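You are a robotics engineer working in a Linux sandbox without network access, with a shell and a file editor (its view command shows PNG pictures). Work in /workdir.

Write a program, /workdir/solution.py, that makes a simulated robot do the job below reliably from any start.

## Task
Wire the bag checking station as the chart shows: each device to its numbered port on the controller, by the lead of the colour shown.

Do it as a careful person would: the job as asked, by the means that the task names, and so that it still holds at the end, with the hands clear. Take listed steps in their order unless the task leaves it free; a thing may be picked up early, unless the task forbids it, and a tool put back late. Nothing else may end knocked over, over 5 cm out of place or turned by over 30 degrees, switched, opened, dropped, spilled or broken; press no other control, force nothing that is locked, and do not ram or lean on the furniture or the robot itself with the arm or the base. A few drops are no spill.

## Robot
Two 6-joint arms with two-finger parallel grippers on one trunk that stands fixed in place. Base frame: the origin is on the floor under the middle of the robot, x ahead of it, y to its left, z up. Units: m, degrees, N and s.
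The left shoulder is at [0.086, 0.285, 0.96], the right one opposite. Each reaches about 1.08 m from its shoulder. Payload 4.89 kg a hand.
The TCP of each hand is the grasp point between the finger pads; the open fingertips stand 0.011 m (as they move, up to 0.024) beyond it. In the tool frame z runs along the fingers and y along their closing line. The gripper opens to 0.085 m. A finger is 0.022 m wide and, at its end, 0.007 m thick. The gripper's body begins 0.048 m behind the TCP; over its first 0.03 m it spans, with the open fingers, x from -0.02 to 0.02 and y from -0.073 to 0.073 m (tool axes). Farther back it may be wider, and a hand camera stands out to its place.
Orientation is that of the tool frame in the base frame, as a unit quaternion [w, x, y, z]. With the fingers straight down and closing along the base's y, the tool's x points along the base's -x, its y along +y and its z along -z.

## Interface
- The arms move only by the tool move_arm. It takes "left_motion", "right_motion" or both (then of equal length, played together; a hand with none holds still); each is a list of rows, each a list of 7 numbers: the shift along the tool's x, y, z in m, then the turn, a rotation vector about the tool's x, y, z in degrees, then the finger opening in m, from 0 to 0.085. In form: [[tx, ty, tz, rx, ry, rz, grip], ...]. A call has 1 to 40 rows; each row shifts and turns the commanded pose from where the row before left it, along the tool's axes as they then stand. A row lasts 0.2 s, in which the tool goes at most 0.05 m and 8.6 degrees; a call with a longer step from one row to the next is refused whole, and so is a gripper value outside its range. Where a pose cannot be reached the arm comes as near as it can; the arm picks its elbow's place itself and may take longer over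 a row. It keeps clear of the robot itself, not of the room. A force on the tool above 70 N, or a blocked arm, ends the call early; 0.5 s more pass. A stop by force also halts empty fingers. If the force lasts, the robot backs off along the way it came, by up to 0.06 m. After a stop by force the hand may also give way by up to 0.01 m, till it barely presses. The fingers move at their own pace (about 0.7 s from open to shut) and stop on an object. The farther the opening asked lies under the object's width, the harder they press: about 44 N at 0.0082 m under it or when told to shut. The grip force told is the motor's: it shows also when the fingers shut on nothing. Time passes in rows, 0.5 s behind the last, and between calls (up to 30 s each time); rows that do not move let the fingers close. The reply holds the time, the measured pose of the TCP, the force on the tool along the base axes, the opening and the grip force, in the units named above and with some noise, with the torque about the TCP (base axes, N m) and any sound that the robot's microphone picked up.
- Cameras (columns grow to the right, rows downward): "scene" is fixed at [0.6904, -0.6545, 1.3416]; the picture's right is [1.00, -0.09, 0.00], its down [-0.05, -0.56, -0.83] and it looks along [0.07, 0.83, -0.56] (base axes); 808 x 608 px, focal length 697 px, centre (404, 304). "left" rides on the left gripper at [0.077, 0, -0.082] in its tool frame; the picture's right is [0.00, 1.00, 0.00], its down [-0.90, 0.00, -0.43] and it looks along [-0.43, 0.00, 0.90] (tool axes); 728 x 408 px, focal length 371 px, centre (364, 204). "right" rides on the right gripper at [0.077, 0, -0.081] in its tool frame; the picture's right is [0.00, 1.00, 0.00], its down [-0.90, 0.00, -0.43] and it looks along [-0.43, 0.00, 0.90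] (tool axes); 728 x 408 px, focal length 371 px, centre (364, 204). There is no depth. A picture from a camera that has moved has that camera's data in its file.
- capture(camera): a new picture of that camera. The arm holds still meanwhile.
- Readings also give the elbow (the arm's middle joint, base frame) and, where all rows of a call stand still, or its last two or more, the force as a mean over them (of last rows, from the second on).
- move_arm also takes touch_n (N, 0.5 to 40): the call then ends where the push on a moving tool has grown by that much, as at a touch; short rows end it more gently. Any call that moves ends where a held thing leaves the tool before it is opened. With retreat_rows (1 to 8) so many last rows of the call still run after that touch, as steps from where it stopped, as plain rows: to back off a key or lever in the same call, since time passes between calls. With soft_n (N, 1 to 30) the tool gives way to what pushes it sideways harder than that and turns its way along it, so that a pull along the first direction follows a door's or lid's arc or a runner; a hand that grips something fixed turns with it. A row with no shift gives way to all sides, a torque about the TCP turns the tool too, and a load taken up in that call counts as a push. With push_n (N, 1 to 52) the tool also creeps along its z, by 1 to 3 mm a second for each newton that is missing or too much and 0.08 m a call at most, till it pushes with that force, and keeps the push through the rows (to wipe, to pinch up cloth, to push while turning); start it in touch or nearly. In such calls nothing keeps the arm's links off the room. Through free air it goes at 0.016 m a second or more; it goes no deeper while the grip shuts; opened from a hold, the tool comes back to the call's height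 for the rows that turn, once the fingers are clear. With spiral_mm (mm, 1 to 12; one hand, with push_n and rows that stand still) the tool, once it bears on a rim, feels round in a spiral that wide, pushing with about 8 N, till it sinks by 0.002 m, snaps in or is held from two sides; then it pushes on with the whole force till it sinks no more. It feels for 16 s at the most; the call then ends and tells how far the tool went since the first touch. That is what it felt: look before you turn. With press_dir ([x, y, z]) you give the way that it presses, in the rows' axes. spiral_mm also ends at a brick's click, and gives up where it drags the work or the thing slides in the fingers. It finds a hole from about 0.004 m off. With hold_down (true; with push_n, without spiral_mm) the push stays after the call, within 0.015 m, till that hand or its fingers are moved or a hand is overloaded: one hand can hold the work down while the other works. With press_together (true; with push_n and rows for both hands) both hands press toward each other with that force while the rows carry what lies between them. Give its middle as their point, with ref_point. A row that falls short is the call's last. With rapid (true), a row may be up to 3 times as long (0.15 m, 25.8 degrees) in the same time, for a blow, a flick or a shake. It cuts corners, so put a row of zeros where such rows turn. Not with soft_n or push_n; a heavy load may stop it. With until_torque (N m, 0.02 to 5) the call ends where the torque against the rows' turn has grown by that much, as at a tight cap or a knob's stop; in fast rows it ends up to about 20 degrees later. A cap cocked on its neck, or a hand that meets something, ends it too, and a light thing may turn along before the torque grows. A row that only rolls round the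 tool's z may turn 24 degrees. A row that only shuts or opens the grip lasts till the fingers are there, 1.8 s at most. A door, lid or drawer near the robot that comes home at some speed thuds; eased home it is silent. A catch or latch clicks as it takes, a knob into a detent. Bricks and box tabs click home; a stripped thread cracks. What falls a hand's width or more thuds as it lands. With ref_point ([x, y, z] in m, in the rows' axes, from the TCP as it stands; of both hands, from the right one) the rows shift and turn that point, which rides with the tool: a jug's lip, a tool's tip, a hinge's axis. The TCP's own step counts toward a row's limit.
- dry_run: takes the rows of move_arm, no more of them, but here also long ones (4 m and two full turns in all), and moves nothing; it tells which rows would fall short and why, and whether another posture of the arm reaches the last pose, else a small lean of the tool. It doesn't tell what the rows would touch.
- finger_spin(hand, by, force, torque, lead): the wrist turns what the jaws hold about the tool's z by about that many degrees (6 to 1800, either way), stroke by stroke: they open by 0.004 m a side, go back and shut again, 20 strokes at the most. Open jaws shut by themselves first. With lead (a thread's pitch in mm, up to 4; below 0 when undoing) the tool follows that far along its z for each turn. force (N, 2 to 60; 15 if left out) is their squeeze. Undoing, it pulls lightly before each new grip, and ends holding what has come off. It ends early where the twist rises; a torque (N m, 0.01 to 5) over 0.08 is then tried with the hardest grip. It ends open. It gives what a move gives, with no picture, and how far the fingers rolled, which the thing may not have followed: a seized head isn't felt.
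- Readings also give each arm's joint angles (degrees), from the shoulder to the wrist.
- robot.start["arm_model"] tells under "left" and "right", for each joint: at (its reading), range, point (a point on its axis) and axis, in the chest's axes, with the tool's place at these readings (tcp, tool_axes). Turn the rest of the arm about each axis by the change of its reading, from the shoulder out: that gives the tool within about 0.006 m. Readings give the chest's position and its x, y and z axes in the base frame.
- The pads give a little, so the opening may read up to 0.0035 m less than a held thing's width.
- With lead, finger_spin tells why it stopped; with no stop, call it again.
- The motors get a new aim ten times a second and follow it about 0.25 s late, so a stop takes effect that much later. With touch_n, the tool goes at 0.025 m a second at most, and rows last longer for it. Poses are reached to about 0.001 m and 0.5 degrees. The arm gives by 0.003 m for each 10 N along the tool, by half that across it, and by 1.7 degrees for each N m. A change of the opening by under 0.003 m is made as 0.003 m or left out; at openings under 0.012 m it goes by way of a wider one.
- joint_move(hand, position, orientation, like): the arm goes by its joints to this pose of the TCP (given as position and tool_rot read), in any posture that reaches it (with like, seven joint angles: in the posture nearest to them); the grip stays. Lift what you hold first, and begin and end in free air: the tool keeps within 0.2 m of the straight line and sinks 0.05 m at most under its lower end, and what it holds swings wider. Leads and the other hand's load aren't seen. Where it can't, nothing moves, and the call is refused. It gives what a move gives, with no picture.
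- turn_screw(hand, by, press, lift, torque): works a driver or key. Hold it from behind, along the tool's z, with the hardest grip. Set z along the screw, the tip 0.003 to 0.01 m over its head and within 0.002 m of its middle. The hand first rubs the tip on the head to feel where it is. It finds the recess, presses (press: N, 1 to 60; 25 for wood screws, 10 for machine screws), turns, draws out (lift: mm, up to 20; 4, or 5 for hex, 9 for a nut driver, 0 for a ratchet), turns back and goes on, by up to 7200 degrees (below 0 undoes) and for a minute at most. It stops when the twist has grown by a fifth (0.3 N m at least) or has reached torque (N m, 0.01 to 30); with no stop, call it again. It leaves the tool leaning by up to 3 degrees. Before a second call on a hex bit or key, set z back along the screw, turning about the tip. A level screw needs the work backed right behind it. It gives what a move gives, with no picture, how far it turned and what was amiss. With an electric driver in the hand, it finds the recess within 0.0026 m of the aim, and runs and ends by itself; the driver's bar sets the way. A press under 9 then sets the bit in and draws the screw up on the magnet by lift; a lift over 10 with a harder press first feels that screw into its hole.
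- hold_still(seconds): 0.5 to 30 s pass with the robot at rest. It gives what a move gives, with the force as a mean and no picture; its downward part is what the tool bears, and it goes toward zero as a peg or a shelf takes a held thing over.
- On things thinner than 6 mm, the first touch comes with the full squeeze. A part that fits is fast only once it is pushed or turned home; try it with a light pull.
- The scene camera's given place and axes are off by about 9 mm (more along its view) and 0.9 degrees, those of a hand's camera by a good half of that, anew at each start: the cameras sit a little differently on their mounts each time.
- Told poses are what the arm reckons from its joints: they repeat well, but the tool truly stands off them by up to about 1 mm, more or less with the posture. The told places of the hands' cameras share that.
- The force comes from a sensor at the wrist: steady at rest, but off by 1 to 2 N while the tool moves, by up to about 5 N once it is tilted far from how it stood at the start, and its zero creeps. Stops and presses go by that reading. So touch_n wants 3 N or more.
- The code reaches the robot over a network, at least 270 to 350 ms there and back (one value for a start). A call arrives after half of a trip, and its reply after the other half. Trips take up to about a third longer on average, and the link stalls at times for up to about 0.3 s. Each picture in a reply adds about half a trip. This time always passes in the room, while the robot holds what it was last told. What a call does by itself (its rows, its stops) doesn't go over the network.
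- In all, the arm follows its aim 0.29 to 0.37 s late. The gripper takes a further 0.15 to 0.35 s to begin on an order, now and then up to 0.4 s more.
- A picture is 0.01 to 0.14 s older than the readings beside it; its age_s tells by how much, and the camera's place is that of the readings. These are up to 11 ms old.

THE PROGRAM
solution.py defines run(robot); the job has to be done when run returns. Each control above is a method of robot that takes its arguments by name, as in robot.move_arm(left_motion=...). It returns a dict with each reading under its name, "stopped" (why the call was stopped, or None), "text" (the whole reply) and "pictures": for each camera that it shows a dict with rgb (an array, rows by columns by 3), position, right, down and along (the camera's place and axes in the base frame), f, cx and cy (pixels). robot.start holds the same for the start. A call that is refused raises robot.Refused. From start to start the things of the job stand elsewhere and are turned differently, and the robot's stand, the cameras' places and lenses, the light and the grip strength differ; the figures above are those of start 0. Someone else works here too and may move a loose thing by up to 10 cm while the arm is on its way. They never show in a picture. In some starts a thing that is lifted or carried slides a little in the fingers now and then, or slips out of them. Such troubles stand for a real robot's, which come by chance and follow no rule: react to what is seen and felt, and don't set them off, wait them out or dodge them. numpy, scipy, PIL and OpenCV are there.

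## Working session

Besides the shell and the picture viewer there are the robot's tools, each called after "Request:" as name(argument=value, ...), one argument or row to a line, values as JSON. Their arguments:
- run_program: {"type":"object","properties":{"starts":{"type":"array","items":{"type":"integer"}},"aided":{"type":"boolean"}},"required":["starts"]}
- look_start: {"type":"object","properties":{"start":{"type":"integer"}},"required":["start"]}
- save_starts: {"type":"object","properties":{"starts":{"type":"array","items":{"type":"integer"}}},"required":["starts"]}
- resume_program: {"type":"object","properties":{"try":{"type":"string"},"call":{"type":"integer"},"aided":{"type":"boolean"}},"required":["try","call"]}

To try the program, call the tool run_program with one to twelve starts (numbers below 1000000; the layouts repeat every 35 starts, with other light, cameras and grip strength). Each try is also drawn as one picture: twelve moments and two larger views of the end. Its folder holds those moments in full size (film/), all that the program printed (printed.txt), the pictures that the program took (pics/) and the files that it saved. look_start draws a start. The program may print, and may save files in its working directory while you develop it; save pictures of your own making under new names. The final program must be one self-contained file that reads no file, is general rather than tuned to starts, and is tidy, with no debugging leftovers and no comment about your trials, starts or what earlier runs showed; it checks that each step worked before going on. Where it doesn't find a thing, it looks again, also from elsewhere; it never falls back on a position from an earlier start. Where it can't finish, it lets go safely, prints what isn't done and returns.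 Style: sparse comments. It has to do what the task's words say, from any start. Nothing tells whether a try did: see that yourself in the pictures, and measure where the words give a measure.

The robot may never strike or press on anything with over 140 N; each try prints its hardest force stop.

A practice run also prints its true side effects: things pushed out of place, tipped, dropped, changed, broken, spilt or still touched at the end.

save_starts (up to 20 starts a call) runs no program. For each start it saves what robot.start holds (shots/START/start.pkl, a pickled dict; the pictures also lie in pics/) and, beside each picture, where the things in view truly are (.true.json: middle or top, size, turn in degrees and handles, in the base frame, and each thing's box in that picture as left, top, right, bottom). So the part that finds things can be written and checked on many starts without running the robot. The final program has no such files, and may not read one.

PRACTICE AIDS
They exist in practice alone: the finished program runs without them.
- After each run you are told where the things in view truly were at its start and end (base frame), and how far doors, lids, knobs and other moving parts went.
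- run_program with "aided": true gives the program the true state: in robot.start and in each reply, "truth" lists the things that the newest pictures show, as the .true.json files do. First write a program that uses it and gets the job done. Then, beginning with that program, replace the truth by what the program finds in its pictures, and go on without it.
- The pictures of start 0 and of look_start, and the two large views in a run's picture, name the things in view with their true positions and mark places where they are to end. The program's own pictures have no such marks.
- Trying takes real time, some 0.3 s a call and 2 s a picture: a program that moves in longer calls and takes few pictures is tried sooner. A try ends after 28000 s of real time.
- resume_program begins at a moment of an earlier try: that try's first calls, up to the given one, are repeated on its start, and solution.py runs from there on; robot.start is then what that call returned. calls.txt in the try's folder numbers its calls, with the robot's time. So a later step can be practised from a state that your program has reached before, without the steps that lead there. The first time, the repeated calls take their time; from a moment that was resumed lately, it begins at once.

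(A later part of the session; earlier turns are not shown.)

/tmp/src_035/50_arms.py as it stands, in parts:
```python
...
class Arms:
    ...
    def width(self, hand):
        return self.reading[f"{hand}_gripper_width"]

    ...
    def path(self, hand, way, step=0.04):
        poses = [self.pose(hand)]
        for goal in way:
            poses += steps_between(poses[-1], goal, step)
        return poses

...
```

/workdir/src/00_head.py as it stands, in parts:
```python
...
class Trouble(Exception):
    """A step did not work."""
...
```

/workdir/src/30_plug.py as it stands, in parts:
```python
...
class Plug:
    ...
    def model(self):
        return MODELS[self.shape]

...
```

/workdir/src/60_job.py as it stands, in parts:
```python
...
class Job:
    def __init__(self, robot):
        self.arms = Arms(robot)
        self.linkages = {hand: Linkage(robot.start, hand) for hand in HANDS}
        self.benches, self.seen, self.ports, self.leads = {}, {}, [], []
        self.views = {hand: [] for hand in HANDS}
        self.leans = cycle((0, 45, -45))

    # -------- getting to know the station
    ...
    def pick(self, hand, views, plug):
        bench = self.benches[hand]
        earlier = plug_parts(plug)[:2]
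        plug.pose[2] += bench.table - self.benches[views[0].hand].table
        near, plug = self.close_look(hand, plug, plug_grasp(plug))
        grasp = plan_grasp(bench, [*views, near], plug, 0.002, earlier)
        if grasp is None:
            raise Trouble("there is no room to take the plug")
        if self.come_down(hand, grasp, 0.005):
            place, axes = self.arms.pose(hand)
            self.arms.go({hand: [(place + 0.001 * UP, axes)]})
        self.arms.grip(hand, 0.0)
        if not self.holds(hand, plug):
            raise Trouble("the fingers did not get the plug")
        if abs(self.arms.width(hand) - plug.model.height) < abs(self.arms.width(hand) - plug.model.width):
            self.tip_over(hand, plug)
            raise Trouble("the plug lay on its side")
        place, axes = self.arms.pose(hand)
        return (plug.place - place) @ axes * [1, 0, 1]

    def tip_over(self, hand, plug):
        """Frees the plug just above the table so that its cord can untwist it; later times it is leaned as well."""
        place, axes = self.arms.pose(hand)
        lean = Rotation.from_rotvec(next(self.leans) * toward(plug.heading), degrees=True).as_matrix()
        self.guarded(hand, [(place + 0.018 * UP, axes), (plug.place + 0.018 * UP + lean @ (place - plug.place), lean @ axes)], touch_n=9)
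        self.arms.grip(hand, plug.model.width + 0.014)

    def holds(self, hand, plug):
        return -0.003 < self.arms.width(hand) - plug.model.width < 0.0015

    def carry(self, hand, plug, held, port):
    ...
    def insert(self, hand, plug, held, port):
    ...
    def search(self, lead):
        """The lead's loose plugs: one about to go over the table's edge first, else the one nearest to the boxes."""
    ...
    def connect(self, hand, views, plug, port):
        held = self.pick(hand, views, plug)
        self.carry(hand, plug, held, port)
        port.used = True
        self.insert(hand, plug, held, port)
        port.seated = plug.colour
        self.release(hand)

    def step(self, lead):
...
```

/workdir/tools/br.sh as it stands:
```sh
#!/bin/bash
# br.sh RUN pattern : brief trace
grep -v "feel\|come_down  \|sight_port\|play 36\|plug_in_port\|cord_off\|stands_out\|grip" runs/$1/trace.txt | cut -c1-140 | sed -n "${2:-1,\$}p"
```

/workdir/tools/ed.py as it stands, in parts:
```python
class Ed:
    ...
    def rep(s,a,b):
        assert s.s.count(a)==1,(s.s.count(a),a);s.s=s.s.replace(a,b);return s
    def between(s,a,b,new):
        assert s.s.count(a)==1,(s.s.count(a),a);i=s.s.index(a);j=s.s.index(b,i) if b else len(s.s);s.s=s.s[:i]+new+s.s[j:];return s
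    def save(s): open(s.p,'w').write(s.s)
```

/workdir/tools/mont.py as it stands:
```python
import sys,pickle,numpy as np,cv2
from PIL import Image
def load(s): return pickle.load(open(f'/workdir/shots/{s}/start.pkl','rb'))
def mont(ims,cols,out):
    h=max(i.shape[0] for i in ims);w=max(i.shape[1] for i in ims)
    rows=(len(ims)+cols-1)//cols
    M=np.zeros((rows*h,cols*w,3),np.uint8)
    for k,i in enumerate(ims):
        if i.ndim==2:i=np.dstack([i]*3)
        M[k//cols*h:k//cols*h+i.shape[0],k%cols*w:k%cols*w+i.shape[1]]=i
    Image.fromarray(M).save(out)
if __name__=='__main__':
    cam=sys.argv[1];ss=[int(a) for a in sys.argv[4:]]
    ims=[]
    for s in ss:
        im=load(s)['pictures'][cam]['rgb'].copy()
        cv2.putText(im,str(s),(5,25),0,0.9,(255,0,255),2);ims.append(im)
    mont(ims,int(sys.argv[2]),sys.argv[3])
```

```bash
cd /workdir && cat src/00_head.py src/30_plug.py src/50_arms.py
```

```text
"""Wires the bag checking station as its chart shows."""
from contextlib import suppress
from dataclasses import dataclass, field, replace
from functools import cache
from itertools import combinations, cycle, islice, permutations, product

import cv2
import numpy as np
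from scipy import ndimage
from scipy.optimize import least_squares, linear_sum_assignment
from scipy.spatial import cKDTree
from scipy.spatial.transform import Rotation

HANDS = ("left", "right")
UP = np.array([0.0, 0.0, 1.0])


class Trouble(Exception):
    """A step did not work."""


class DeadEnd(Trouble):
    """The same step would not work a second time."""


# A picture that makes no sense may also upset the fitting.
FAILURES = (Trouble, ValueError, IndexError, cv2.error)


def other_than(hand):
    return HANDS[hand == "left"]


def turn(axis, degrees):
    return Rotation.from_euler(axis, degrees, degrees=True).as_matrix()


def toward(heading):
    return turn("z", heading)[:, 0]


def heading_of(vector):
    return float(np.degrees(np.arctan2(vector[1], vector[0])))


def wrap(degrees):
    return (degrees + 180) % 360 - 180


def tool_axes(heading, tilt):
    """Fingers down, leaning forward along the heading, the camera behind them."""
    return turn("z", heading) @ turn("y", -tilt) @ np.diag([-1.0, 1.0, -1.0])


# ---------------------------------------------------------------- plugs

def ring(x, radius):
    angles = np.arange(16) * np.pi / 8
    return np.c_[np.full(16, x), radius * np.cos(angles), radius * np.sin(angles)]


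def rounded_box(half, radius):
    steps = np.vstack([np.eye(3), np.sqrt(0.5) * (1 - np.eye(3))]) * radius
    return np.vstack([(np.array(half) - radius + steps) * signs for signs in box_corners(*[(-1, 1)] * 3)])


class Model:
    """A plug about the middle of its body, x toward its tip."""

    def __init__(self, shape, length, width, height, tip):
        self.length, self.width, self.height, self.tip = length, width, height, tip
        half = length / 2
        self.boot = np.vstack([ring(-half, 0.0036), ring(-half - 0.011, 0.0026), ring(-half - 0.016, 0.0026)])
        if shape == "square":
            self.body = rounded_box((half, width / 2, height / 2), 0.0012)
            self.metal = box_corners((half, half + tip), (-0.006, 0.006), (-0.004, 0.004))
        else:
            self.body = np.vstack([ring(half, width / 2), ring(-half + 0.001, width / 2), ring(-half, width / 2 - 0.001)])
            self.metal = np.vstack([ring(half, 0.0028), ring(half + tip, 0.002)])


MODELS = {"square": Model("square", 0.028, 0.016, 0.014, 0.012), "round": Model("round", 0.028, 0.014, 0.014, 0.009)}


@dataclass(eq=False)
class Plug:
    """pose holds the body's middle, then heading, pitch (tip up) and roll."""
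    colour: str
    shape: str
    pose: np.ndarray
    fit: float = 0.0

    @property
    def model(self):
        return MODELS[self.shape]

    @property
    def place(self):
        return self.pose[:3]

    @property
    def heading(self):
        return self.pose[3]

    def points(self, local, pose=None):
        pose = self.pose if pose is None else pose
        axes = Rotation.from_euler("ZYX", pose[3:] * [1, -1, 1], degrees=True).as_matrix()
        return pose[:3] + np.asarray(local) @ axes.T

    def turned_round(self):
        return replace(self, pose=np.r_[self.place, wrap(self.heading + 180), -self.pose[4:]])

    def tip(self):
        return self.points([self.model.length / 2 + self.model.tip, 0, 0])


def sample(image, pixels):
    return ndimage.map_coordinates(image, [pixels[..., 1], pixels[..., 0]], order=1, mode="constant", output=np.float32)


def depth_inside(corners, pixels):
    """How far pixels lie inside the convex hull of the corners."""
    hull = cv2.convexHull(corners.astype(np.float32))[:, 0]
    edges = np.roll(hull, -1, 0) - hull
    inward = np.c_[-edges[:, 1], edges[:, 0]] / (np.linalg.norm(edges, axis=1, keepdims=True) + 1e-9)
    return (pixels @ inward.T - (hull * inward).sum(1)).min(1)


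def outline(view, plug, count=64):
    """Points of the body on its outline in the view, with the outward ways there."""
    body = plug.model.body
    corners = view.pixels(plug.points(body))
    order = cv2.convexHull(corners.astype(np.float32), returnPoints=False)[:, 0]
    edges = corners[np.roll(order, -1)] - corners[order]
    lengths = np.linalg.norm(edges, axis=1) + 1e-9
    ends = np.cumsum(lengths)
    at = (np.arange(count) + 0.5) / count * ends[-1]
    edge = np.searchsorted(ends, at)
    part = (1 - (ends[edge] - at) / lengths[edge])[:, None]
    local = body[order[edge]] * (1 - part) + body[np.roll(order, -1)[edge]] * part
    outward = np.c_[edges[edge, 1], -edges[edge, 0]] / lengths[edge, None]
    pixels = view.pixels(plug.points(local))
    keep = depth_inside(view.pixels(plug.points(plug.model.boot)), pixels) < -1.5
    if (view.pose()[0] - plug.place) @ toward(plug.heading) > plug.model.length / 2:
        keep &= depth_inside(view.pixels(plug.points(plug.model.metal)), pixels) < -1.0
    height, width = view.grey.shape
    keep &= np.all((pixels > 3) & (pixels < (width - 4, height - 4)), axis=1)
    return local[keep], pixels[keep], outward[keep]


def colour_edges(view, colour, pixels, outward, reach):
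    """How far outward the colour ends at each pixel; NaN where it does not."""
    steps = np.arange(-reach - 3, reach + 3.01, 0.5)
    line = pixels[:, None] + steps[:, None] * outward[:, None]
    level = sample(chroma(view, colour), line)
    inside = sample(colour_mask(view, colour), line)
    fall = -ndimage.gaussian_filter1d(level, 1.2, axis=1, order=1)
    middle = slice(6, len(steps) - 6)
    ends = (inside[:, :-12] + inside[:, 2:-10] > 1.2) & (level[:, 12:] < 0.45 * level[:, 1:-11])
    best = np.argmax(fall[:, middle] * ends * np.exp(-0.5 * (steps[middle] / reach) ** 2), axis=1)
    rows = np.arange(len(pixels))
    a, b, c = (fall[rows, best + 6 + k] for k in (-1, 0, 1))
    found = steps[best + 6] + 0.5 * np.clip(0.5 * (a - c) / np.minimum(a - 2 * b + c, -1e-9), -1, 1)
    return np.where(ends[rows, best] & (b > 0), found, np.nan)


def fit_plug(views, plug, slack, reaches=(0.005, 0.003, 0.0015, 0.001), anchor=None):
    """Moves the model till its outline lies on the colour's edge; slack tells how far each figure may be off."""
    anchor = plug.pose.copy() if anchor is None else anchor
    plug, slack = Plug(plug.colour, plug.shape, plug.pose.copy()), np.array(slack, float)
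    for reach in reaches:
        marks, total = [], 0
        for view in views:
            scale = view.lens[0, 0] / np.linalg.norm(plug.place - view.pose()[0])
            local, pixels, outward = outline(view, plug)
            total += len(local)
            if len(local):
                shift = colour_edges(view, plug.colour, pixels, outward, max(2.0, round(reach * scale)))
                ok = np.isfinite(shift)
                marks.append((view, local[ok], pixels[ok] + shift[ok, None] * outward[ok], outward[ok], scale))
        if sum(len(mark[1]) for mark in marks) < 12:
            return plug

        def misses(pose):
            return np.concatenate([((view.pixels(plug.points(local, pose)) - edge) * outward).sum(1) / scale
                                   for view, local, edge, outward, scale in marks])

        soft = max(0.0003, reach / 3)
        plug.pose = least_squares(lambda pose: np.r_[soft * np.arcsinh(misses(pose) / soft) / 0.0008, (pose - anchor) / slack],
                                  plug.pose, x_scale=[0.001] * 3 + [3.0] * 3, max_nfev=6).x
    plug.fit = float(np.exp(-0.5 * (misses(plug.pose) / 0.0008) ** 2).sum() / max(total, 40))
    return plug


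# ---------------------------------------------------------------- moving

def steps_between(start, goal, step):
    """Poses on the straight way from one pose to another, the goal last."""
    spin = Rotation.from_matrix(start[1].T @ goal[1]).as_rotvec()
    count = max(1, int(np.ceil(max(np.linalg.norm(goal[0] - start[0]) / step, np.degrees(np.linalg.norm(spin)) / 7.5))))
    return [(start[0] + (goal[0] - start[0]) * part, start[1] @ Rotation.from_rotvec(spin * part).as_matrix())
            for part in np.arange(1, count + 1) / count]


class Arms:
    def __init__(self, robot):
        self.robot, self.reading, self.heard = robot, robot.start, set()
        self.openings = dict.fromkeys(HANDS, 0.085)
        self.mounts = {hand: np.zeros(6) for hand in HANDS}

    def pose(self, hand):
        turned = Rotation.from_quat(np.roll(self.reading[f"{hand}_tool_rot"], -1))
        return np.array(self.reading[f"{hand}_position"]), turned.as_matrix()

    def width(self, hand):
        return self.reading[f"{hand}_gripper_width"]

    def force(self, hand):
        return np.array(self.reading[f"{hand}_wrist_force"])

    def path(self, hand, way, step=0.04):
        poses = [self.pose(hand)]
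        for goal in way:
            poses += steps_between(poses[-1], goal, step)
        return poses

    def rows(self, hand, way, step=0.04):
        poses = self.path(hand, way, step)
        return [np.r_[(b[0] - a[0]) @ a[1], Rotation.from_matrix(a[1].T @ b[1]).as_rotvec(degrees=True),
                      self.openings[hand]].tolist() for a, b in zip(poses, poses[1:])]

    def play(self, motions, **options):
        """Runs rows for one hand or both; tells whether they were stopped."""
        count = max(map(len, motions.values()))
        motions = {f"{hand}_motion": rows + [[0.0] * 6 + rows[-1][6:]] * (count - len(rows)) for hand, rows in motions.items()}
        for first in range(0, count, 40):
            try:
                self.reading = self.robot.move_arm(**{name: rows[first:first + 40] for name, rows in motions.items()}, **options)
            except self.robot.Refused as refusal:
                raise Trouble(f"a move was refused: {refusal}") from None
            self.listen(self.reading)
            if self.reading["stopped"]:
                return True
        return False

    def miss(self, hand, goal):
        """How far the fingertips are from where this pose has them."""
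        place, axes = self.pose(hand)
        return np.linalg.norm(place - goal[0]) + 0.05 * Rotation.from_matrix(axes.T @ goal[1]).magnitude()

    def go(self, ways, within=0.006, step=0.04, **options):
        """Takes each hand along its poses, through free air."""
        for _ in range(3):
            if self.play({hand: self.rows(hand, way, step) for hand, way in ways.items()}, **options):
                raise Trouble("a move was stopped: " + self.reading["stopped"])
            ways = {hand: way[-1:] for hand, way in ways.items() if self.miss(hand, way[-1]) > within}
            if not ways:
                return
        if any(self.miss(hand, way[-1]) > within + 0.003 for hand, way in ways.items()):
            raise Trouble("a pose was not reached")

    def feel(self, hand, shift, force=3.5, step=0.002):
        """Creeps on till a touch; tells whether there was one."""
        place, axes = self.pose(hand)
        return self.play({hand: self.rows(hand, [(place + shift, axes)], step)}, touch_n=force)

    def listen(self, reply):
        """A plug snaps as it goes home and pops as it comes out."""
        self.heard |= {sound for sound in ("snap", "pop") if sound in str(reply.get("heard"))}

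    def grip(self, hand, opening):
        self.openings[hand] = min(opening, 0.085)
        self.play({hand: [[0.0] * 6 + [self.openings[hand]]] * 2})

    def look(self, hand, like=None):
        """like is a view whose colour cast holds for this one too."""
        reply = self.robot.capture(camera=hand)
        self.listen(reply)
        view = View(reply["pictures"][hand], hand, self.mounts, self.pose(hand), self.width(hand))
        if like:
            view.kept["usual grey"] = usual_grey(like)
        return view
```

```bash
cd /workdir && ls runs | tail -8; ls runs/043*/ runs/043*/pics | head -60; cat runs/043*/trace.txt | cut -c1-200; cat tools/load.py
```

```text
038_start225
039_start224
040_start224
041_start201
041_start209
041_start212
042_start201
043_start201
runs/043_start201/:
calls.txt
film
film.png
log.pkl
pics
printed.txt
solution.py
state.pkl
trace.txt

runs/043_start201/pics:
101_right.json
101_right.png
103_right.json
103_right.png
106_right.json
106_right.png
108_right.json
108_right.png
115_right.json
115_right.png
118_right.json
118_right.png
121_right.json
121_right.png
124_right.json
124_right.png
126_right.json
126_right.png
128_right.json
128_right.png
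135_right.json
135_right.png
138_right.json
138_right.png
141_right.json
141_right.png
143_right.json
143_right.png
146_right.json
146_right.png
148_right.json
148_right.png
156_right.json
156_right.png
158_right.json
158_right.png
160_right.json
160_right.png
163_right.json
163_right.png
  0 STEP green
  6   find_plugs  -> g(0.6744,0.0723,0.7469 h105 p3 r3 f0.79) 
  6   plan_grasp  -> G(0.675,0.070 h105 t20 w0.032 c0) 
  6 CONNECT right g(0.6744,0.0723,0.7469 h105 p3 r3 f0.79) P(0.0358,0.7763)
  8   look_again  -> g(0.6743,0.0733,0.7467 h105 p4 r-4 f0.89) 
  8   plan_grasp  -> G(0.675,0.071 h105 t20 w0.032 c0) 
 10   feel  -> True [0.6771 0.0624 0.7699] F[-1.3, -0.1, -4.1]
 10   come_down  -> True 
 12   grip right 0.0000 -> None (0.0141, 27.9)
 15   grip right 0.0300 -> None (0.03, 0.0)
 16   !! pick the plug lay on its side
 17 STEP green
 23   find_plugs  -> g(0.6805,0.0682,0.7468 h104 p3 r-5 f0.64) 
 23   plan_grasp  -> G(0.681,0.066 h104 t20 w0.032 c0) 
 23 CONNECT right g(0.6805,0.0682,0.7468 h104 p3 r-5 f0.64) P(0.0358,0.7763)
 25   look_again  -> g(0.6809,0.0699,0.7467 h104 p3 r-5 f0.89) 
 25   plan_grasp  -> G(0.681,0.068 h104 t20 w0.032 c0) 
 27   feel  -> True [0.6834 0.0613 0.7659] F[-1.5, -0.1, -2.8]
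 27   come_down  -> True 
 29   grip right 0.0000 -> None (0.0141, 28.0)
 32   grip right 0.0300 -> None (0.0297, 0.1)
 33   !! pick the plug lay on its side
 34 STEP green
 40   find_plugs  -> g(0.6936,0.0654,0.7468 h98 p2 r-4 f0.64) 
 40   plan_grasp  -> None 
 40   plan_grasp  -> None 
 40   best  -> L(G(0.694,0.065 h-82 t0 w0.025 c14) swing-21 draw0 -> g(0.7536,0.0804,0.7468 h77 p0 r0 f0.00)) 
 42   look_again  -> g(0.6942,0.0643,0.7467 h98 p1 r4 f0.87) 
 44   feel  -> True [0.6942 0.065  0.77  ] F[0.2, 0.0, 0.0]
 44   come_down  -> True 
 45   grip right 0.0000 -> None (0.0192, 27.3)
 45   !! lift the fingers did not get the plug
 46   grip right 0.0312 -> None (0.0309, 0.0)
 47 STEP green
 53   find_plugs  -> g(0.6925,0.0620,0.7468 h96 p1 r-0 f0.67) 
 53   plan_grasp  -> None 
 53   plan_grasp  -> None 
 53   best  -> L(G(0.692,0.068 h96 t15 w0.025 c27) swing-14 draw0 -> g(0.7375,0.0920,0.7468 h82 p0 r0 f0.00)) 
 55   look_again  -> g(0.6925,0.0636,0.7468 h97 p1 r3 f0.81) 
 57   feel  -> False [0.6922 0.0631 0.7678] F[-0.9, -0.3, -2.2]
 57   come_down  -> False 
 58   grip right 0.0000 -> None (0.0141, 27.6)
 60   grip right 0.0261 -> None (0.0261, 0.0)
 63 END t 282.6 cpu 4.0
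import glob,pickle,sys,time
sys.path.insert(0,'/workdir/tools')
from mont import mont
import os
for f in sorted(glob.glob('/workdir/src/*.py')): exec(compile(open(f).read(),f,'exec'))
def survey(run):
    L=pickle.load(open(f'/workdir/runs/{run}/log.pkl','rb'));mounts={h:np.zeros(6) for h in HANDS};V={}
    for e in L:
        v=View(e['reply']['pictures'][e['cam']],e['cam'],mounts,e['pose'],.085);v.truth=e['reply'].get('truth');V[e['cam'],e['tag']]=v
    return V,mounts
np.set_printoptions(suppress=True,linewidth=160,precision=4)
def calibrated(s):
    V,M=survey(f'008_start{s}');m,fr=pickle.load(open('/workdir/view/cal.pkl','rb'))[s];M.update(m)
    return V,{h:Front(*fr[h]) for h in fr}

from PIL import Image
SH={'red':'round','yellow':'round','green':'square','blue':'square'}
class Run:
    def __init__(s,run):
        s.dir=f'/workdir/runs/{run}';s.log=pickle.load(open(s.dir+'/log.pkl','rb'));s.i=0;s.start=s.log[0][2];s.Refused=RuntimeError
        s.files={int(os.path.basename(f).split('_')[0]):f for f in glob.glob(s.dir+'/pics/*.png') if not os.path.basename(f).startswith('000')}
        caps=[i for i,e in enumerate(s.log) if e[0]=='capture'];s.files=dict(zip(caps,[s.files[k] for k in sorted(s.files)]))
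    def reply(s,i):
        name,kw,r=s.log[i];r=dict(r)
        if name=='capture': r['pictures']={kw['camera']:dict(r['pictures'][kw['camera']],rgb=np.array(Image.open(s.files[i]).convert('RGB')))}
        return r
    def __getattr__(s,name):
        if name not in ('move_arm','capture','dry_run','hold_still','joint_move'): raise AttributeError(name)
        def call(**kw):
            s.i+=1;assert s.log[s.i][0]==name,(s.i,name,s.log[s.i][0]);return s.reply(s.i)
        return call
    def setup(s):
        f=s.dir+'/state.pkl'
        if not os.path.exists(f):
            j=Job(s);j.survey()
            pickle.dump((j.arms.mounts,{h:(b.front.point,b.front.heading,b.table) for h,b in j.benches.items()},[(p.place,p.shape,p.on_controller) for p in j.ports]),open(f,'wb'))
        s.mounts,B,P=pickle.load(open(f,'rb'));s.ports=[Port(*p) for p in P];s.benches={h:Bench(Front(*b[:2]),b[2],s.ports,*([Linkage(s.start,h)] if 'Linkage' in globals() else [])) for h,b in B.items()};return s
    def view(s,i):
        h=s.log[i][1]['camera'];r=next(e[2] for e in s.log[i::-1] if h+'_position' in e[2] and e[0]!='dry_run')
        v=View(s.reply(i)['pictures'][h],h,s.mounts,(np.array(r[h+'_position']),Rotation.from_quat(np.roll(r[h+'_tool_rot'],-1)).as_matrix()),r[h+'_gripper_width']);v.truth=s.log[i][2].get('truth');v.n=i;return v
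    def before(s,i,n=2): return [s.view(k) for k in [k for k in s.files if k<=i][-n:]]
def top(v,z=.742):
    return np.ascontiguousarray(v.flatten(v.rgb,np.array([.92,.65,z]),np.array([0,-.001,0]),np.array([-.001,0,0]),(1050,360)))
def px(p): p=np.asarray(p);return np.stack([(.65-p[...,1])*1e3,(.92-p[...,0])*1e3],-1).round().astype(np.int32)
def dplug(im,p,c): cv2.polylines(im,[cv2.convexHull(px(p.points(p.model.body)))],True,c,1);cv2.line(im,tuple(px(p.place)),tuple(px(p.tip())),c,1)
def dgrasp(im,g,c):
    R=g.pose()[1]
    for s in (-1,1): cv2.polylines(im,[cv2.convexHull(px(g.point+box_corners((-.011,.011),(s*g.opening/2,s*(g.opening/2+.007)),(0,))@R.T))],True,c,1)
def crop(im,h): return im[:,:680] if h=='left' else im[:,370:]
def label(im,t): im=np.ascontiguousarray(im);cv2.putText(im,t,(5,im.shape[0]-8),0,.55,(255,0,255),2);return im
```

```bash
cd /workdir && python - <<'E'
from PIL import Image
import glob
fs=sorted(glob.glob('runs/043_start201/pics/1*_right.png'))
print(fs)
sel=[fs[i] for i in (3,4,5,9,10,11)]
W=Image.new('RGB',(728*2,408*3))
for k,f in enumerate(sel): W.paste(Image.open(f).convert('RGB'),((k//3)*728,(k%3)*408))
W.save('view/a.png')
E
```

```text
['runs/043_start201/pics/101_right.png', 'runs/043_start201/pics/103_right.png', 'runs/043_start201/pics/106_right.png', 'runs/043_start201/pics/108_right.png', 'runs/043_start201/pics/115_right.png', 'runs/043_start201/pics/118_right.png', 'runs/043_start201/pics/121_right.png', 'runs/043_start201/pics/124_right.png', 'runs/043_start201/pics/126_right.png', 'runs/043_start201/pics/128_right.png', 'runs/043_start201/pics/135_right.png', 'runs/043_start201/pics/138_right.png', 'runs/043_start201/pics/141_right.png', 'runs/043_start201/pics/143_right.png', 'runs/043_start201/pics/146_right.png', 'runs/043_start201/pics/148_right.png',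 'runs/043_start201/pics/156_right.png', 'runs/043_start201/pics/158_right.png', 'runs/043_start201/pics/160_right.png', 'runs/043_start201/pics/163_right.png']
```

View /workdir/view/a.png

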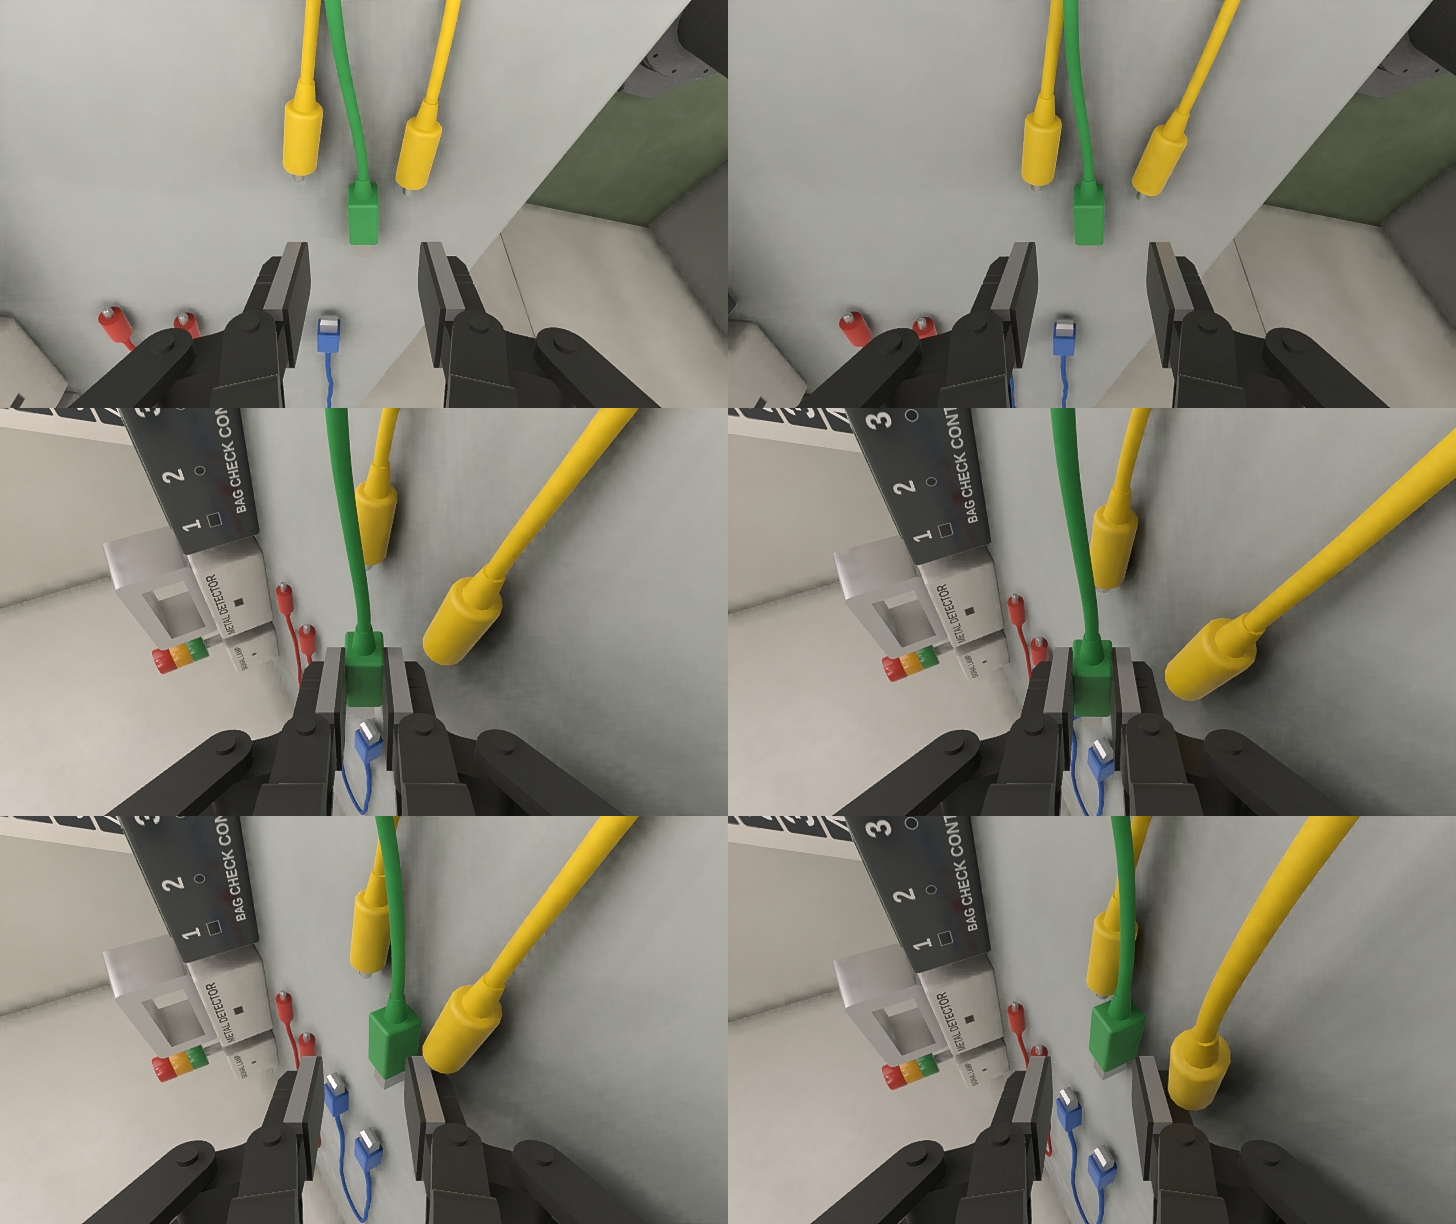

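```bash
cd /workdir && python - <<'E'
import glob,re,collections
C=collections.Counter()
for f in sorted(glob.glob('runs/0[23-4]*/trace.txt')):
    L=open(f).read().split('\n');col=None
    for l in L:
        m=re.search(r'CONNECT \w+ (\w)\(',l)
        if m: col=m.group(1)
        m=re.search(r'grip \w+ 0.0000 -> None \(([\d.]+), ([\d.]+)',l)
        if m and col:
            C['sq' if col in 'gb' else 'rd',m.group(1)]+=1;col=None
for k in sorted(C): print(k,C[k])
E
```

```text
('rd', '0.0') 2
('rd', '0.0028') 3
('rd', '0.0031') 1
('rd', '0.0032') 4
('rd', '0.0033') 1
('rd', '0.0057') 1
('rd', '0.0134') 2
('rd', '0.0135') 3
('rd', '0.0136') 19
('rd', '0.0137') 25
('rd', '0.0139') 51
('rd', '0.014') 115
('rd', '0.0141') 64
('sq', '0.0028') 1
('sq', '0.0032') 4
('sq', '0.0139') 1
('sq', '0.0141') 6
('sq', '0.0158') 4
('sq', '0.0159') 57
('sq', '0.016') 159
('sq', '0.0161') 41
('sq', '0.0163') 2
('sq', '0.0164') 1
('sq', '0.0165') 1
```

```bash
cd /workdir && cat tools/ed.py tools/build.sh; tools/br.sh 041_start201 | sed -n 1,70p | cut -c1-170
```

```text
class Ed:
    def __init__(s,p): s.p='/workdir/'+p;s.s=open(s.p).read()
    def rep(s,a,b):
        assert s.s.count(a)==1,(s.s.count(a),a);s.s=s.s.replace(a,b);return s
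    def between(s,a,b,new):
        assert s.s.count(a)==1,(s.s.count(a),a);i=s.s.index(a);j=s.s.index(b,i) if b else len(s.s);s.s=s.s[:i]+new+s.s[j:];return s
    def save(s): open(s.p,'w').write(s.s)
#!/bin/bash
cd /workdir; cat src/*.py "$@" > solution.py; python -c "import ast;ast.parse(open('solution.py').read())"; python -m pyflakes solution.py 2>/dev/null | head; wc -l solution.py
 33   touch_table  -> None 0.7399522193640171
 43   touch_table  -> None 0.7398460184147347
 43 LEADS [(1, 'blue', 'P(0.1859,0.7766) P(0.3160,0.7766)'), (2, 'yellow', 'P(0.1358,0.7764) P(-0.2370,0.7775)'), (3, 'red', 'P(0.0859,0.776
 43   find_plugs  -> b(0.6643,0.2081,0.7469 h-79 p5 r-3 f0.93) b(0.7116,0.2166,0.7468 h-80 p1 r2 f0.92) 
 43   find_plugs  -> y(0.7096,0.0388,0.7469 h99 p-1 r0 f0.95) y(0.6620,0.0312,0.7469 h99 p-2 r-0 f0.92) 
 43   find_plugs  -> r(0.7633,0.2260,0.7468 h-85 p1 r0 f0.94) r(0.8111,0.2301,0.7468 h-85 p0 r0 f0.93) 
 43   find_plugs  -> g(0.7646,0.1086,0.7468 h103 p-1 r-4 f0.95) g(0.8114,0.1197,0.7468 h102 p-2 r-4 f0.94) 
 43   order  -> green yellow red blue 
 43 STEP green
 49   find_plugs  -> g(0.7644,0.1088,0.7469 h103 p-1 r-3 f0.94) g(0.8111,0.1199,0.7469 h103 p-1 r-5 f0.92) 
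 49   plan_grasp  -> None 
 49   plan_grasp  -> None 
 49   best  -> L(G(0.810,0.126 h103 t15 w0.025 c28) swing-2 draw0 -> g(0.6911,0.1199,0.7469 h101 p0 r0 f0.00)) 
 51   look_again  -> g(0.8115,0.1200,0.7466 h103 p-2 r0 f0.99) 
 57 STEP green
 63   find_plugs  -> g(0.7595,0.1177,0.7468 h73 p-6 r-3 f0.93) g(0.6916,0.1199,0.7469 h111 p-0 r-3 f0.93) 
 63   plan_grasp  -> G(0.759,0.116 h73 t20 w0.032 c0) 
 63   plan_grasp  -> G(0.692,0.118 h111 t20 w0.032 c0) 
 63 CONNECT right g(0.7595,0.1177,0.7468 h73 p-6 r-3 f0.93) P(-0.0966,0.7776)
 65   look_again  -> g(0.7596,0.1179,0.7466 h75 p-2 r0 f0.99) 
 65   plan_grasp  -> G(0.759,0.116 h75 t20 w0.032 c0) 
 71   fit_held  -> g(0.8429,-0.0978,0.7753 h-0 p0 r0 f0.96) 
 77 STEP green
 83   find_plugs  -> g(0.6745,0.0722,0.7469 h105 p-0 r3 f0.79) 
 83   plan_grasp  -> G(0.675,0.070 h105 t20 w0.032 c0) 
 83 CONNECT right g(0.6745,0.0722,0.7469 h105 p-0 r3 f0.79) P(0.0358,0.7763)
 85   look_again  -> g(0.6745,0.0733,0.7468 h106 p2 r3 f0.86) 
 85   plan_grasp  -> G(0.675,0.071 h106 t20 w0.032 c0) 
 91   fit_held  -> g(0.8486,0.0345,0.7717 h0 p8 r0 f0.79) 
 97   play spiral [0.8563 0.0333 0.8168] [-8.9, -1.9, -2.9] None 
114   !! fit_held the plug does not sit well in the fingers
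119 STEP green
125   find_plugs  -> g(0.7748,0.0392,0.7469 h76 p-6 r-4 f0.88) 
125   plan_grasp  -> G(0.774,0.037 h76 t20 w0.032 c0) 
125 CONNECT right g(0.7748,0.0392,0.7469 h76 p-6 r-4 f0.88) P(0.0334,0.7774)
127   look_again  -> g(0.7752,0.0411,0.7468 h75 p-7 r-0 f0.99) 
127   plan_grasp  -> G(0.775,0.039 h75 t20 w0.032 c0) 
133   fit_held  -> g(0.8416,0.0318,0.7768 h-0 p-6 r-0 f0.98) 
139   play spiral [0.8575 0.0329 0.7957] [-12.2, -2.7, -4.0] None 
143 STEP yellow
149   find_plugs  -> y(0.7084,0.0359,0.7468 h87 p-1 r0 f0.95) y(0.6616,0.0301,0.7468 h88 p-2 r-0 f0.92) 
149   plan_grasp  -> G(0.708,0.034 h87 t20 w0.030 c0) 
149   plan_grasp  -> G(0.662,0.028 h88 t20 w0.030 c0) 
149 CONNECT right y(0.7084,0.0359,0.7468 h87 p-1 r0 f0.95) P(-0.2370,0.7775)
151   look_again  -> y(0.7089,0.0362,0.7467 h87 p-1 r0 f0.99) 
151   plan_grasp  -> G(0.709,0.034 h87 t20 w0.030 c0) 
157   fit_held  -> y(0.8464,-0.2377,0.7754 h0 p0 r-0 f0.94) 
164 STEP yellow
170   find_plugs  -> y(0.6627,-0.0275,0.7468 h71 p-4 r-0 f0.90) 
170   plan_grasp  -> G(0.662,-0.029 h71 t20 w0.030 c0) 
170 CONNECT left y(0.6627,-0.0275,0.7468 h71 p-4 r-0 f0.90) P(0.1358,0.7764)
173   look_again  -> y(0.6624,-0.0249,0.7466 h71 p-1 r-0 f0.99) 
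173   plan_grasp  -> G(0.662,-0.027 h71 t20 w0.030 c0) 
179   fit_held  -> y(0.8448,0.1376,0.7738 h0 p-0 r-0 f0.94) 
185 STEP red
191   find_plugs  -> r(0.7634,0.2260,0.7468 h-86 p2 r0 f0.94) r(0.8111,0.2300,0.7468 h-85 p-1 r0 f0.93) 
191   plan_grasp  -> G(0.811,0.232 h-85 t20 w0.030 c0) 
191   plan_grasp  -> G(0.763,0.228 h-86 t20 w0.030 c0) 
191 CONNECT left r(0.8111,0.2300,0.7468 h-85 p-1 r0 f0.93) P(0.4559,0.7767)
193   look_again  -> r(0.8117,0.2302,0.7465 h-85 p-1 r-0 f0.99) 
193   plan_grasp  -> G(0.811,0.232 h-85 t20 w0.030 c0) 
199   fit_held  -> r(0.8450,0.4557,0.7752 h-0 p0 r-0 f0.87) 
205 STEP red
211   find_plugs  -> r(0.7434,0.3543,0.7468 h-68 p2 r0 f0.92) 
211   plan_grasp  -> G(0.743,0.356 h-68 t20 w0.030 c0) 
211 CONNECT left r(0.7434,0.3543,0.7468 h-68 p2 r0 f0.92) P(0.0859,0.7764)
213   look_again  -> r(0.7436,0.3545,0.7465 h-67 p-1 r-0 f0.99) 
213   plan_grasp  -> G(0.743,0.356 h-67 t20 w0.030 c0) 
219   fit_held  -> r(0.8462,0.0865,0.7760 h-0 p0 r-0 f0.93) 
225 STEP blue
```

```bash
cd /workdir && python - <<'E'
import sys; sys.path.insert(0,'tools')
from ed import Ed
Ed('src/00_head.py').rep("combinations, cycle, islice","combinations, islice").save()
e=Ed('src/60_job.py')
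e.rep("        self.leans = cycle((0, 45, -45))\n","")
e.rep("""        if abs(self.arms.width(hand) - plug.model.height) < abs(self.arms.width(hand) - plug.model.width):
            self.tip_over(hand, plug)
            raise Trouble("the plug lay on its side")
""","")
e.between("    def tip_over(self, hand, plug):","    def holds(self, hand, plug):","")
e.rep("""        self.carry(hand, plug, held, port)
        port.used = True
""","""        self.carry(hand, plug, held, port)
        # A plug that its cord has twisted onto its side is set down again here, with the cord laid anew.
        if abs(self.arms.width(hand) - plug.model.height) < abs(self.arms.width(hand) - plug.model.width):
            raise Trouble("the plug is on its side")
        port.used = True
""")
e.save()
E
cat dev/e13.py; tools/res.sh 041_start201 6 3
```

```text
def run(robot):
    job = restore(robot, SEATED); lead = job.leads[LEAD]
    pickle.dump((job.arms.mounts, {h: (b.front.point, b.front.heading, b.table) for h, b in job.benches.items()}, [(p.place, p.shape, p.on_controller) for p in job.ports]), open('state.pkl', 'wb'))
    for _ in range(4):
        if not lead.open_ports or not job.attempt(job.step, lead): break
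    job.finish()
1905 solution.py
```

Request:
resume_program(
  try="041_start201",
  call=77,
)

```text
start 201: the program ran to its end; ended at 298 s after 65 calls; force stops 0; side effects: none; picture: runs/044_start201/film.png
truly, at the start (base frame, m): blue lead middle [0.665, 0.343, 0.743]; blue plug middle [0.665, 0.206, 0.747], turned -170.0 degrees; blue plug middle [0.713, 0.214, 0.747], turned -170.0 degrees; yellow lead middle [0.712, -0.125, 0.743]; yellow plug middle [0.662, 0.032, 0.747], turned 9.0 degrees; yellow plug middle [0.709, 0.04, 0.747], turned 9.0 degrees; red lead middle [0.774, 0.39, 0.743]; red plug middle [0.764, 0.225, 0.747], turned -175.0 degrees; red plug middle [0.812, 0.229, 0.747], turned -175.0 degrees; green lead middle [0.818, -0.014, 0.743]; green plug middle [0.764, 0.112, 0.747], turned 13.0 degrees; green plug middle [0.811, 0.123, 0.747], turned 13.0 degrees
truly, at the end (base frame, m): blue lead middle [0.665, 0.343, 0.743]; blue plug middle [0.665, 0.206, 0.747], turned -170.0 degrees; blue plug middle [0.713, 0.214, 0.747], turned -170.0 degrees; yellow lead middle [0.685, -0.129, 0.743]; yellow plug middle [0.661, 0.031, 0.747], turned 0.0 degrees; yellow plug middle [0.708, 0.037, 0.747], turned -3.0 degrees; red lead middle [0.774, 0.39, 0.743]; red plug middle [0.764, 0.225, 0.747], turned -175.0 degrees; red plug middle [0.812, 0.229, 0.747], turned -175.0 degrees; green lead middle [0.737, -0.087, 0.762]; green plug middle [0.872, -0.095, 0.778], turned -90.0 degrees; green plug middle [0.786, 0.044, 0.751], turned -26.0 degrees
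green lead: the plug is on its side
green lead: the plug is on its side
green lead: the plug is on its side
green lead: the fingers did not get the plug
Not done: the blue lead is not home in the controller's port 1
Not done: the blue lead is not home in its device
Not done: the yellow lead is not home in the controller's port 2
Not done: the yellow lead is not home in its device
Not done: the red lead is not home in the controller's port 3
Not done: the red lead is not home in its device
Not done: the green lead is not home in the controller's port 4
Not done: the green lead is not home in its device
```

```bash
cd /workdir && cat runs/044*/trace.txt | cut -c1-200; sed -n '/^ 83 CONNECT/,/^143 STEP/p' runs/041_start201/trace.txt | cut -c1-200; python - <<'E'
from PIL import Image
import glob
fs=sorted(glob.glob('runs/044_start201/pics/*_right.png'))
print(len(fs),[f[-13:-10] for f in fs])
sel=[fs[i] for i in (-13,-9,-5,-1,-2,-3)]
W=Image.new('RGB',(728*2,408*3))
for k,f in enumerate(sel): W.paste(Image.open(f).convert('RGB'),((k//3)*728,(k%3)*408))
W.save('view/a.png')
E
```

```text
  0 STEP green
  6   find_plugs  -> g(0.6744,0.0722,0.7469 h105 p1 r3 f0.79) 
  6   plan_grasp  -> G(0.675,0.070 h105 t20 w0.032 c0) 
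  6 CONNECT right g(0.6744,0.0722,0.7469 h105 p1 r3 f0.79) P(0.0358,0.7763)
  8   look_again  -> g(0.6742,0.0734,0.7468 h104 p3 r-3 f0.88) 
  8   plan_grasp  -> G(0.675,0.071 h104 t20 w0.032 c0) 
 10   feel  -> True [0.6776 0.0629 0.7696] F[-1.5, -0.3, -3.8]
 10   come_down  -> True 
 12   grip right 0.0000 -> None (0.0141, 27.9)
 13   !! connect the plug is on its side
 15   feel  -> True [0.7749 0.0358 0.7709] F[-0.2, -1.4, 0.1]
 16   grip right 0.0261 -> None (0.0261, 0.2)
 17 STEP green
 23   find_plugs  -> g(0.7826,0.0400,0.7469 h63 p1 r-10 f0.81) 
 23   plan_grasp  -> G(0.782,0.038 h63 t20 w0.032 c0) 
 23 CONNECT right g(0.7826,0.0400,0.7469 h63 p1 r-10 f0.81) P(0.0358,0.7763)
 25   look_again  -> g(0.7830,0.0414,0.7469 h62 p3 r-5 f0.87) 
 25   plan_grasp  -> G(0.782,0.040 h62 t20 w0.032 c0) 
 27   feel  -> True [0.7782 0.0333 0.766 ] F[-1.5, -0.8, -2.8]
 27   come_down  -> True 
 29   grip right 0.0000 -> None (0.0141, 27.5)
 30   !! connect the plug is on its side
 32   feel  -> False [0.775  0.036  0.7687] F[0.0, -1.1, -0.3]
 33   grip right 0.0261 -> None (0.0261, 0.2)
 34 STEP green
 40   find_plugs  -> g(0.7854,0.0389,0.7500 h60 p-2 r11 f0.87) 
 40   plan_grasp  -> G(0.784,0.037 h60 t20 w0.032 c0) 
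 40 CONNECT right g(0.7854,0.0389,0.7500 h60 p-2 r11 f0.87) P(0.0358,0.7763)
 42   look_again  -> g(0.7860,0.0392,0.7500 h60 p-1 r15 f0.83) 
 42   plan_grasp  -> G(0.785,0.037 h60 t20 w0.032 c0) 
 44   feel  -> False [0.7818 0.0323 0.7659] F[-1.0, -1.0, -0.8]
 44   come_down  -> False 
 45   grip right 0.0000 -> None (0.0141, 28.3)
 46   !! connect the plug is on its side
 48   feel  -> False [0.7748 0.0359 0.7678] F[0.2, -0.7, 0.0]
 49   grip right 0.0261 -> None (0.0261, 0.0)
 50 STEP green
 56   find_plugs  -> g(0.7852,0.0420,0.7500 h63 p-1 r17 f0.87) 
 56   best  -> L(G(0.785,0.042 h63 t0 w0.025 c10) swing3 draw0 -> g(0.8002,0.0570,0.7500 h65 p0 r0 f0.00)) 
 58   look_again  -> g(0.7857,0.0422,0.7501 h62 p-1 r26 f0.89) 
 60   feel  -> False [0.7855 0.042  0.7658] F[0.6, 0.0, -0.4]
 60   come_down  -> False 
 61   grip right 0.0000 -> None (0.0207, 28.2)
 61   !! lift the fingers did not get the plug
 62   grip right 0.0327 -> None (0.0333, 0.0)
 65 END t 297.6 cpu 3.0
 83 CONNECT right g(0.6745,0.0722,0.7469 h105 p-0 r3 f0.79) P(0.0358,0.7763)
 85   look_again  -> g(0.6745,0.0733,0.7468 h106 p2 r3 f0.86) 
 85   plan_grasp  -> G(0.675,0.071 h106 t20 w0.032 c0) 
 87   feel  -> True [0.6778 0.0628 0.7708] F[-1.0, 0.9, -3.1]
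 87   come_down  -> True 
 89   grip right 0.0000 -> None (0.0141, 27.9)
 91   fit_held  -> g(0.8486,0.0345,0.7717 h0 p8 r0 f0.79) 
 91   sight_port  -> [0.885, 0.0334, 0.7774] 
 93   feel  -> False [0.8485 0.0343 0.8096] F[-0.7, -0.9, -1.2]
 94   play 36 [0.8512 0.0339 0.8094] [-8.4, -2.3, 0.7] None 
 95   play 36 [0.8516 0.0346 0.8098] [-27.7, -6.0, 3.4] None 
 96   play 36 [0.8529 0.0347 0.81  ] [-29.5, -4.4, 2.1] None 
 97   play spiral [0.8563 0.0333 0.8168] [-8.9, -1.9, -2.9] None 
 98   play 36 [0.8574 0.0335 0.8175] [-17.1, -6.0, 0.1] None 
 99   play 36 [0.8615 0.0329 0.8187] [-14.1, -3.8, 1.1] None 
100   play 36 [0.8649 0.0324 0.8209] [-14.0, -3.8, 3.9] None 
101   play 36 [0.8673 0.0322 0.8219] [-14.5, -3.2, 4.6] None 
102   play 36 [0.8669 0.0325 0.8221] [-18.9, -4.6, 3.3] None 
103   play 36 [0.8688 0.0319 0.8237] [-17.1, -0.5, 3.8] None 
104   play 36 [0.8681 0.0318 0.8231] [-23.2, -3.0, 3.1] None 
105   play 36 [0.8681 0.033  0.8229] [-24.8, -1.7, 1.1] None 
106   play 36 [0.8679 0.031  0.8233] [-28.6, -4.4, 2.3] None 
107   play 36 [0.8682 0.0315 0.8233] [-26.1, -2.3, 0.9] None 
108   play 36 [0.8673 0.032  0.8224] [-32.0, -4.2, 1.0] None 
109   play 36 [0.8692 0.0317 0.8239] [-26.1, -1.6, 1.5] None 
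110   play 36 [0.8684 0.0316 0.8233] [-32.9, -3.0, 0.6] None 
111   play 36 [0.8684 0.0324 0.8233] [-31.1, -0.6, -0.4] None 
112   play 36 [0.868  0.0307 0.8233] [-32.1, -3.4, -0.1] None 
113   play 36 [0.8684 0.0317 0.8233] [-32.1, 0.0, 0.2] None 
114   !! fit_held the plug does not sit well in the fingers
117   feel  -> True [0.7756 0.0318 0.7927] F[-0.1, -1.5, 1.0]
118   grip right 0.0261 -> None (0.0261, 0.2)
119 STEP green
125   find_plugs  -> g(0.7748,0.0392,0.7469 h76 p-6 r-4 f0.88) 
125   plan_grasp  -> G(0.774,0.037 h76 t20 w0.032 c0) 
125 CONNECT right g(0.7748,0.0392,0.7469 h76 p-6 r-4 f0.88) P(0.0334,0.7774)
127   look_again  -> g(0.7752,0.0411,0.7468 h75 p-7 r-0 f0.99) 
127   plan_grasp  -> G(0.775,0.039 h75 t20 w0.032 c0) 
129   feel  -> True [0.7725 0.0322 0.7659] F[-1.4, -0.2, -2.3]
129   come_down  -> True 
131   grip right 0.0000 -> None (0.0159, 28.0)
133   fit_held  -> g(0.8416,0.0318,0.7768 h-0 p-6 r-0 f0.98) 
133   sight_port  -> [0.885, 0.0335, 0.7775] 
135   feel  -> False [0.8503 0.0346 0.7963] F[-1.0, -1.7, -1.7]
136   play 36 [0.8529 0.0347 0.7963] [-5.6, -3.5, -1.8] None 
137   play 36 [0.8562 0.0347 0.7962] [-15.4, -4.1, 0.6] None 
138   play 36 [0.8569 0.0346 0.7965] [-21.4, -3.7, -0.1] None 
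139   play spiral [0.8575 0.0329 0.7957] [-12.2, -2.7, -4.0] None 
140   play 36 [0.8578 0.0329 0.7959] [-23.5, -5.7, -0.9] None 
141   play 36 [0.8618 0.0331 0.7955] [-16.6, -1.7, -2.8] snap 
142   grip right 0.0279 -> None (0.0279, 0.1)
143 STEP yellow
16 ['101', '103', '106', '108', '122', '124', '126', '128', '141', '144', '146', '148', '160', '162', '164', '167']
```

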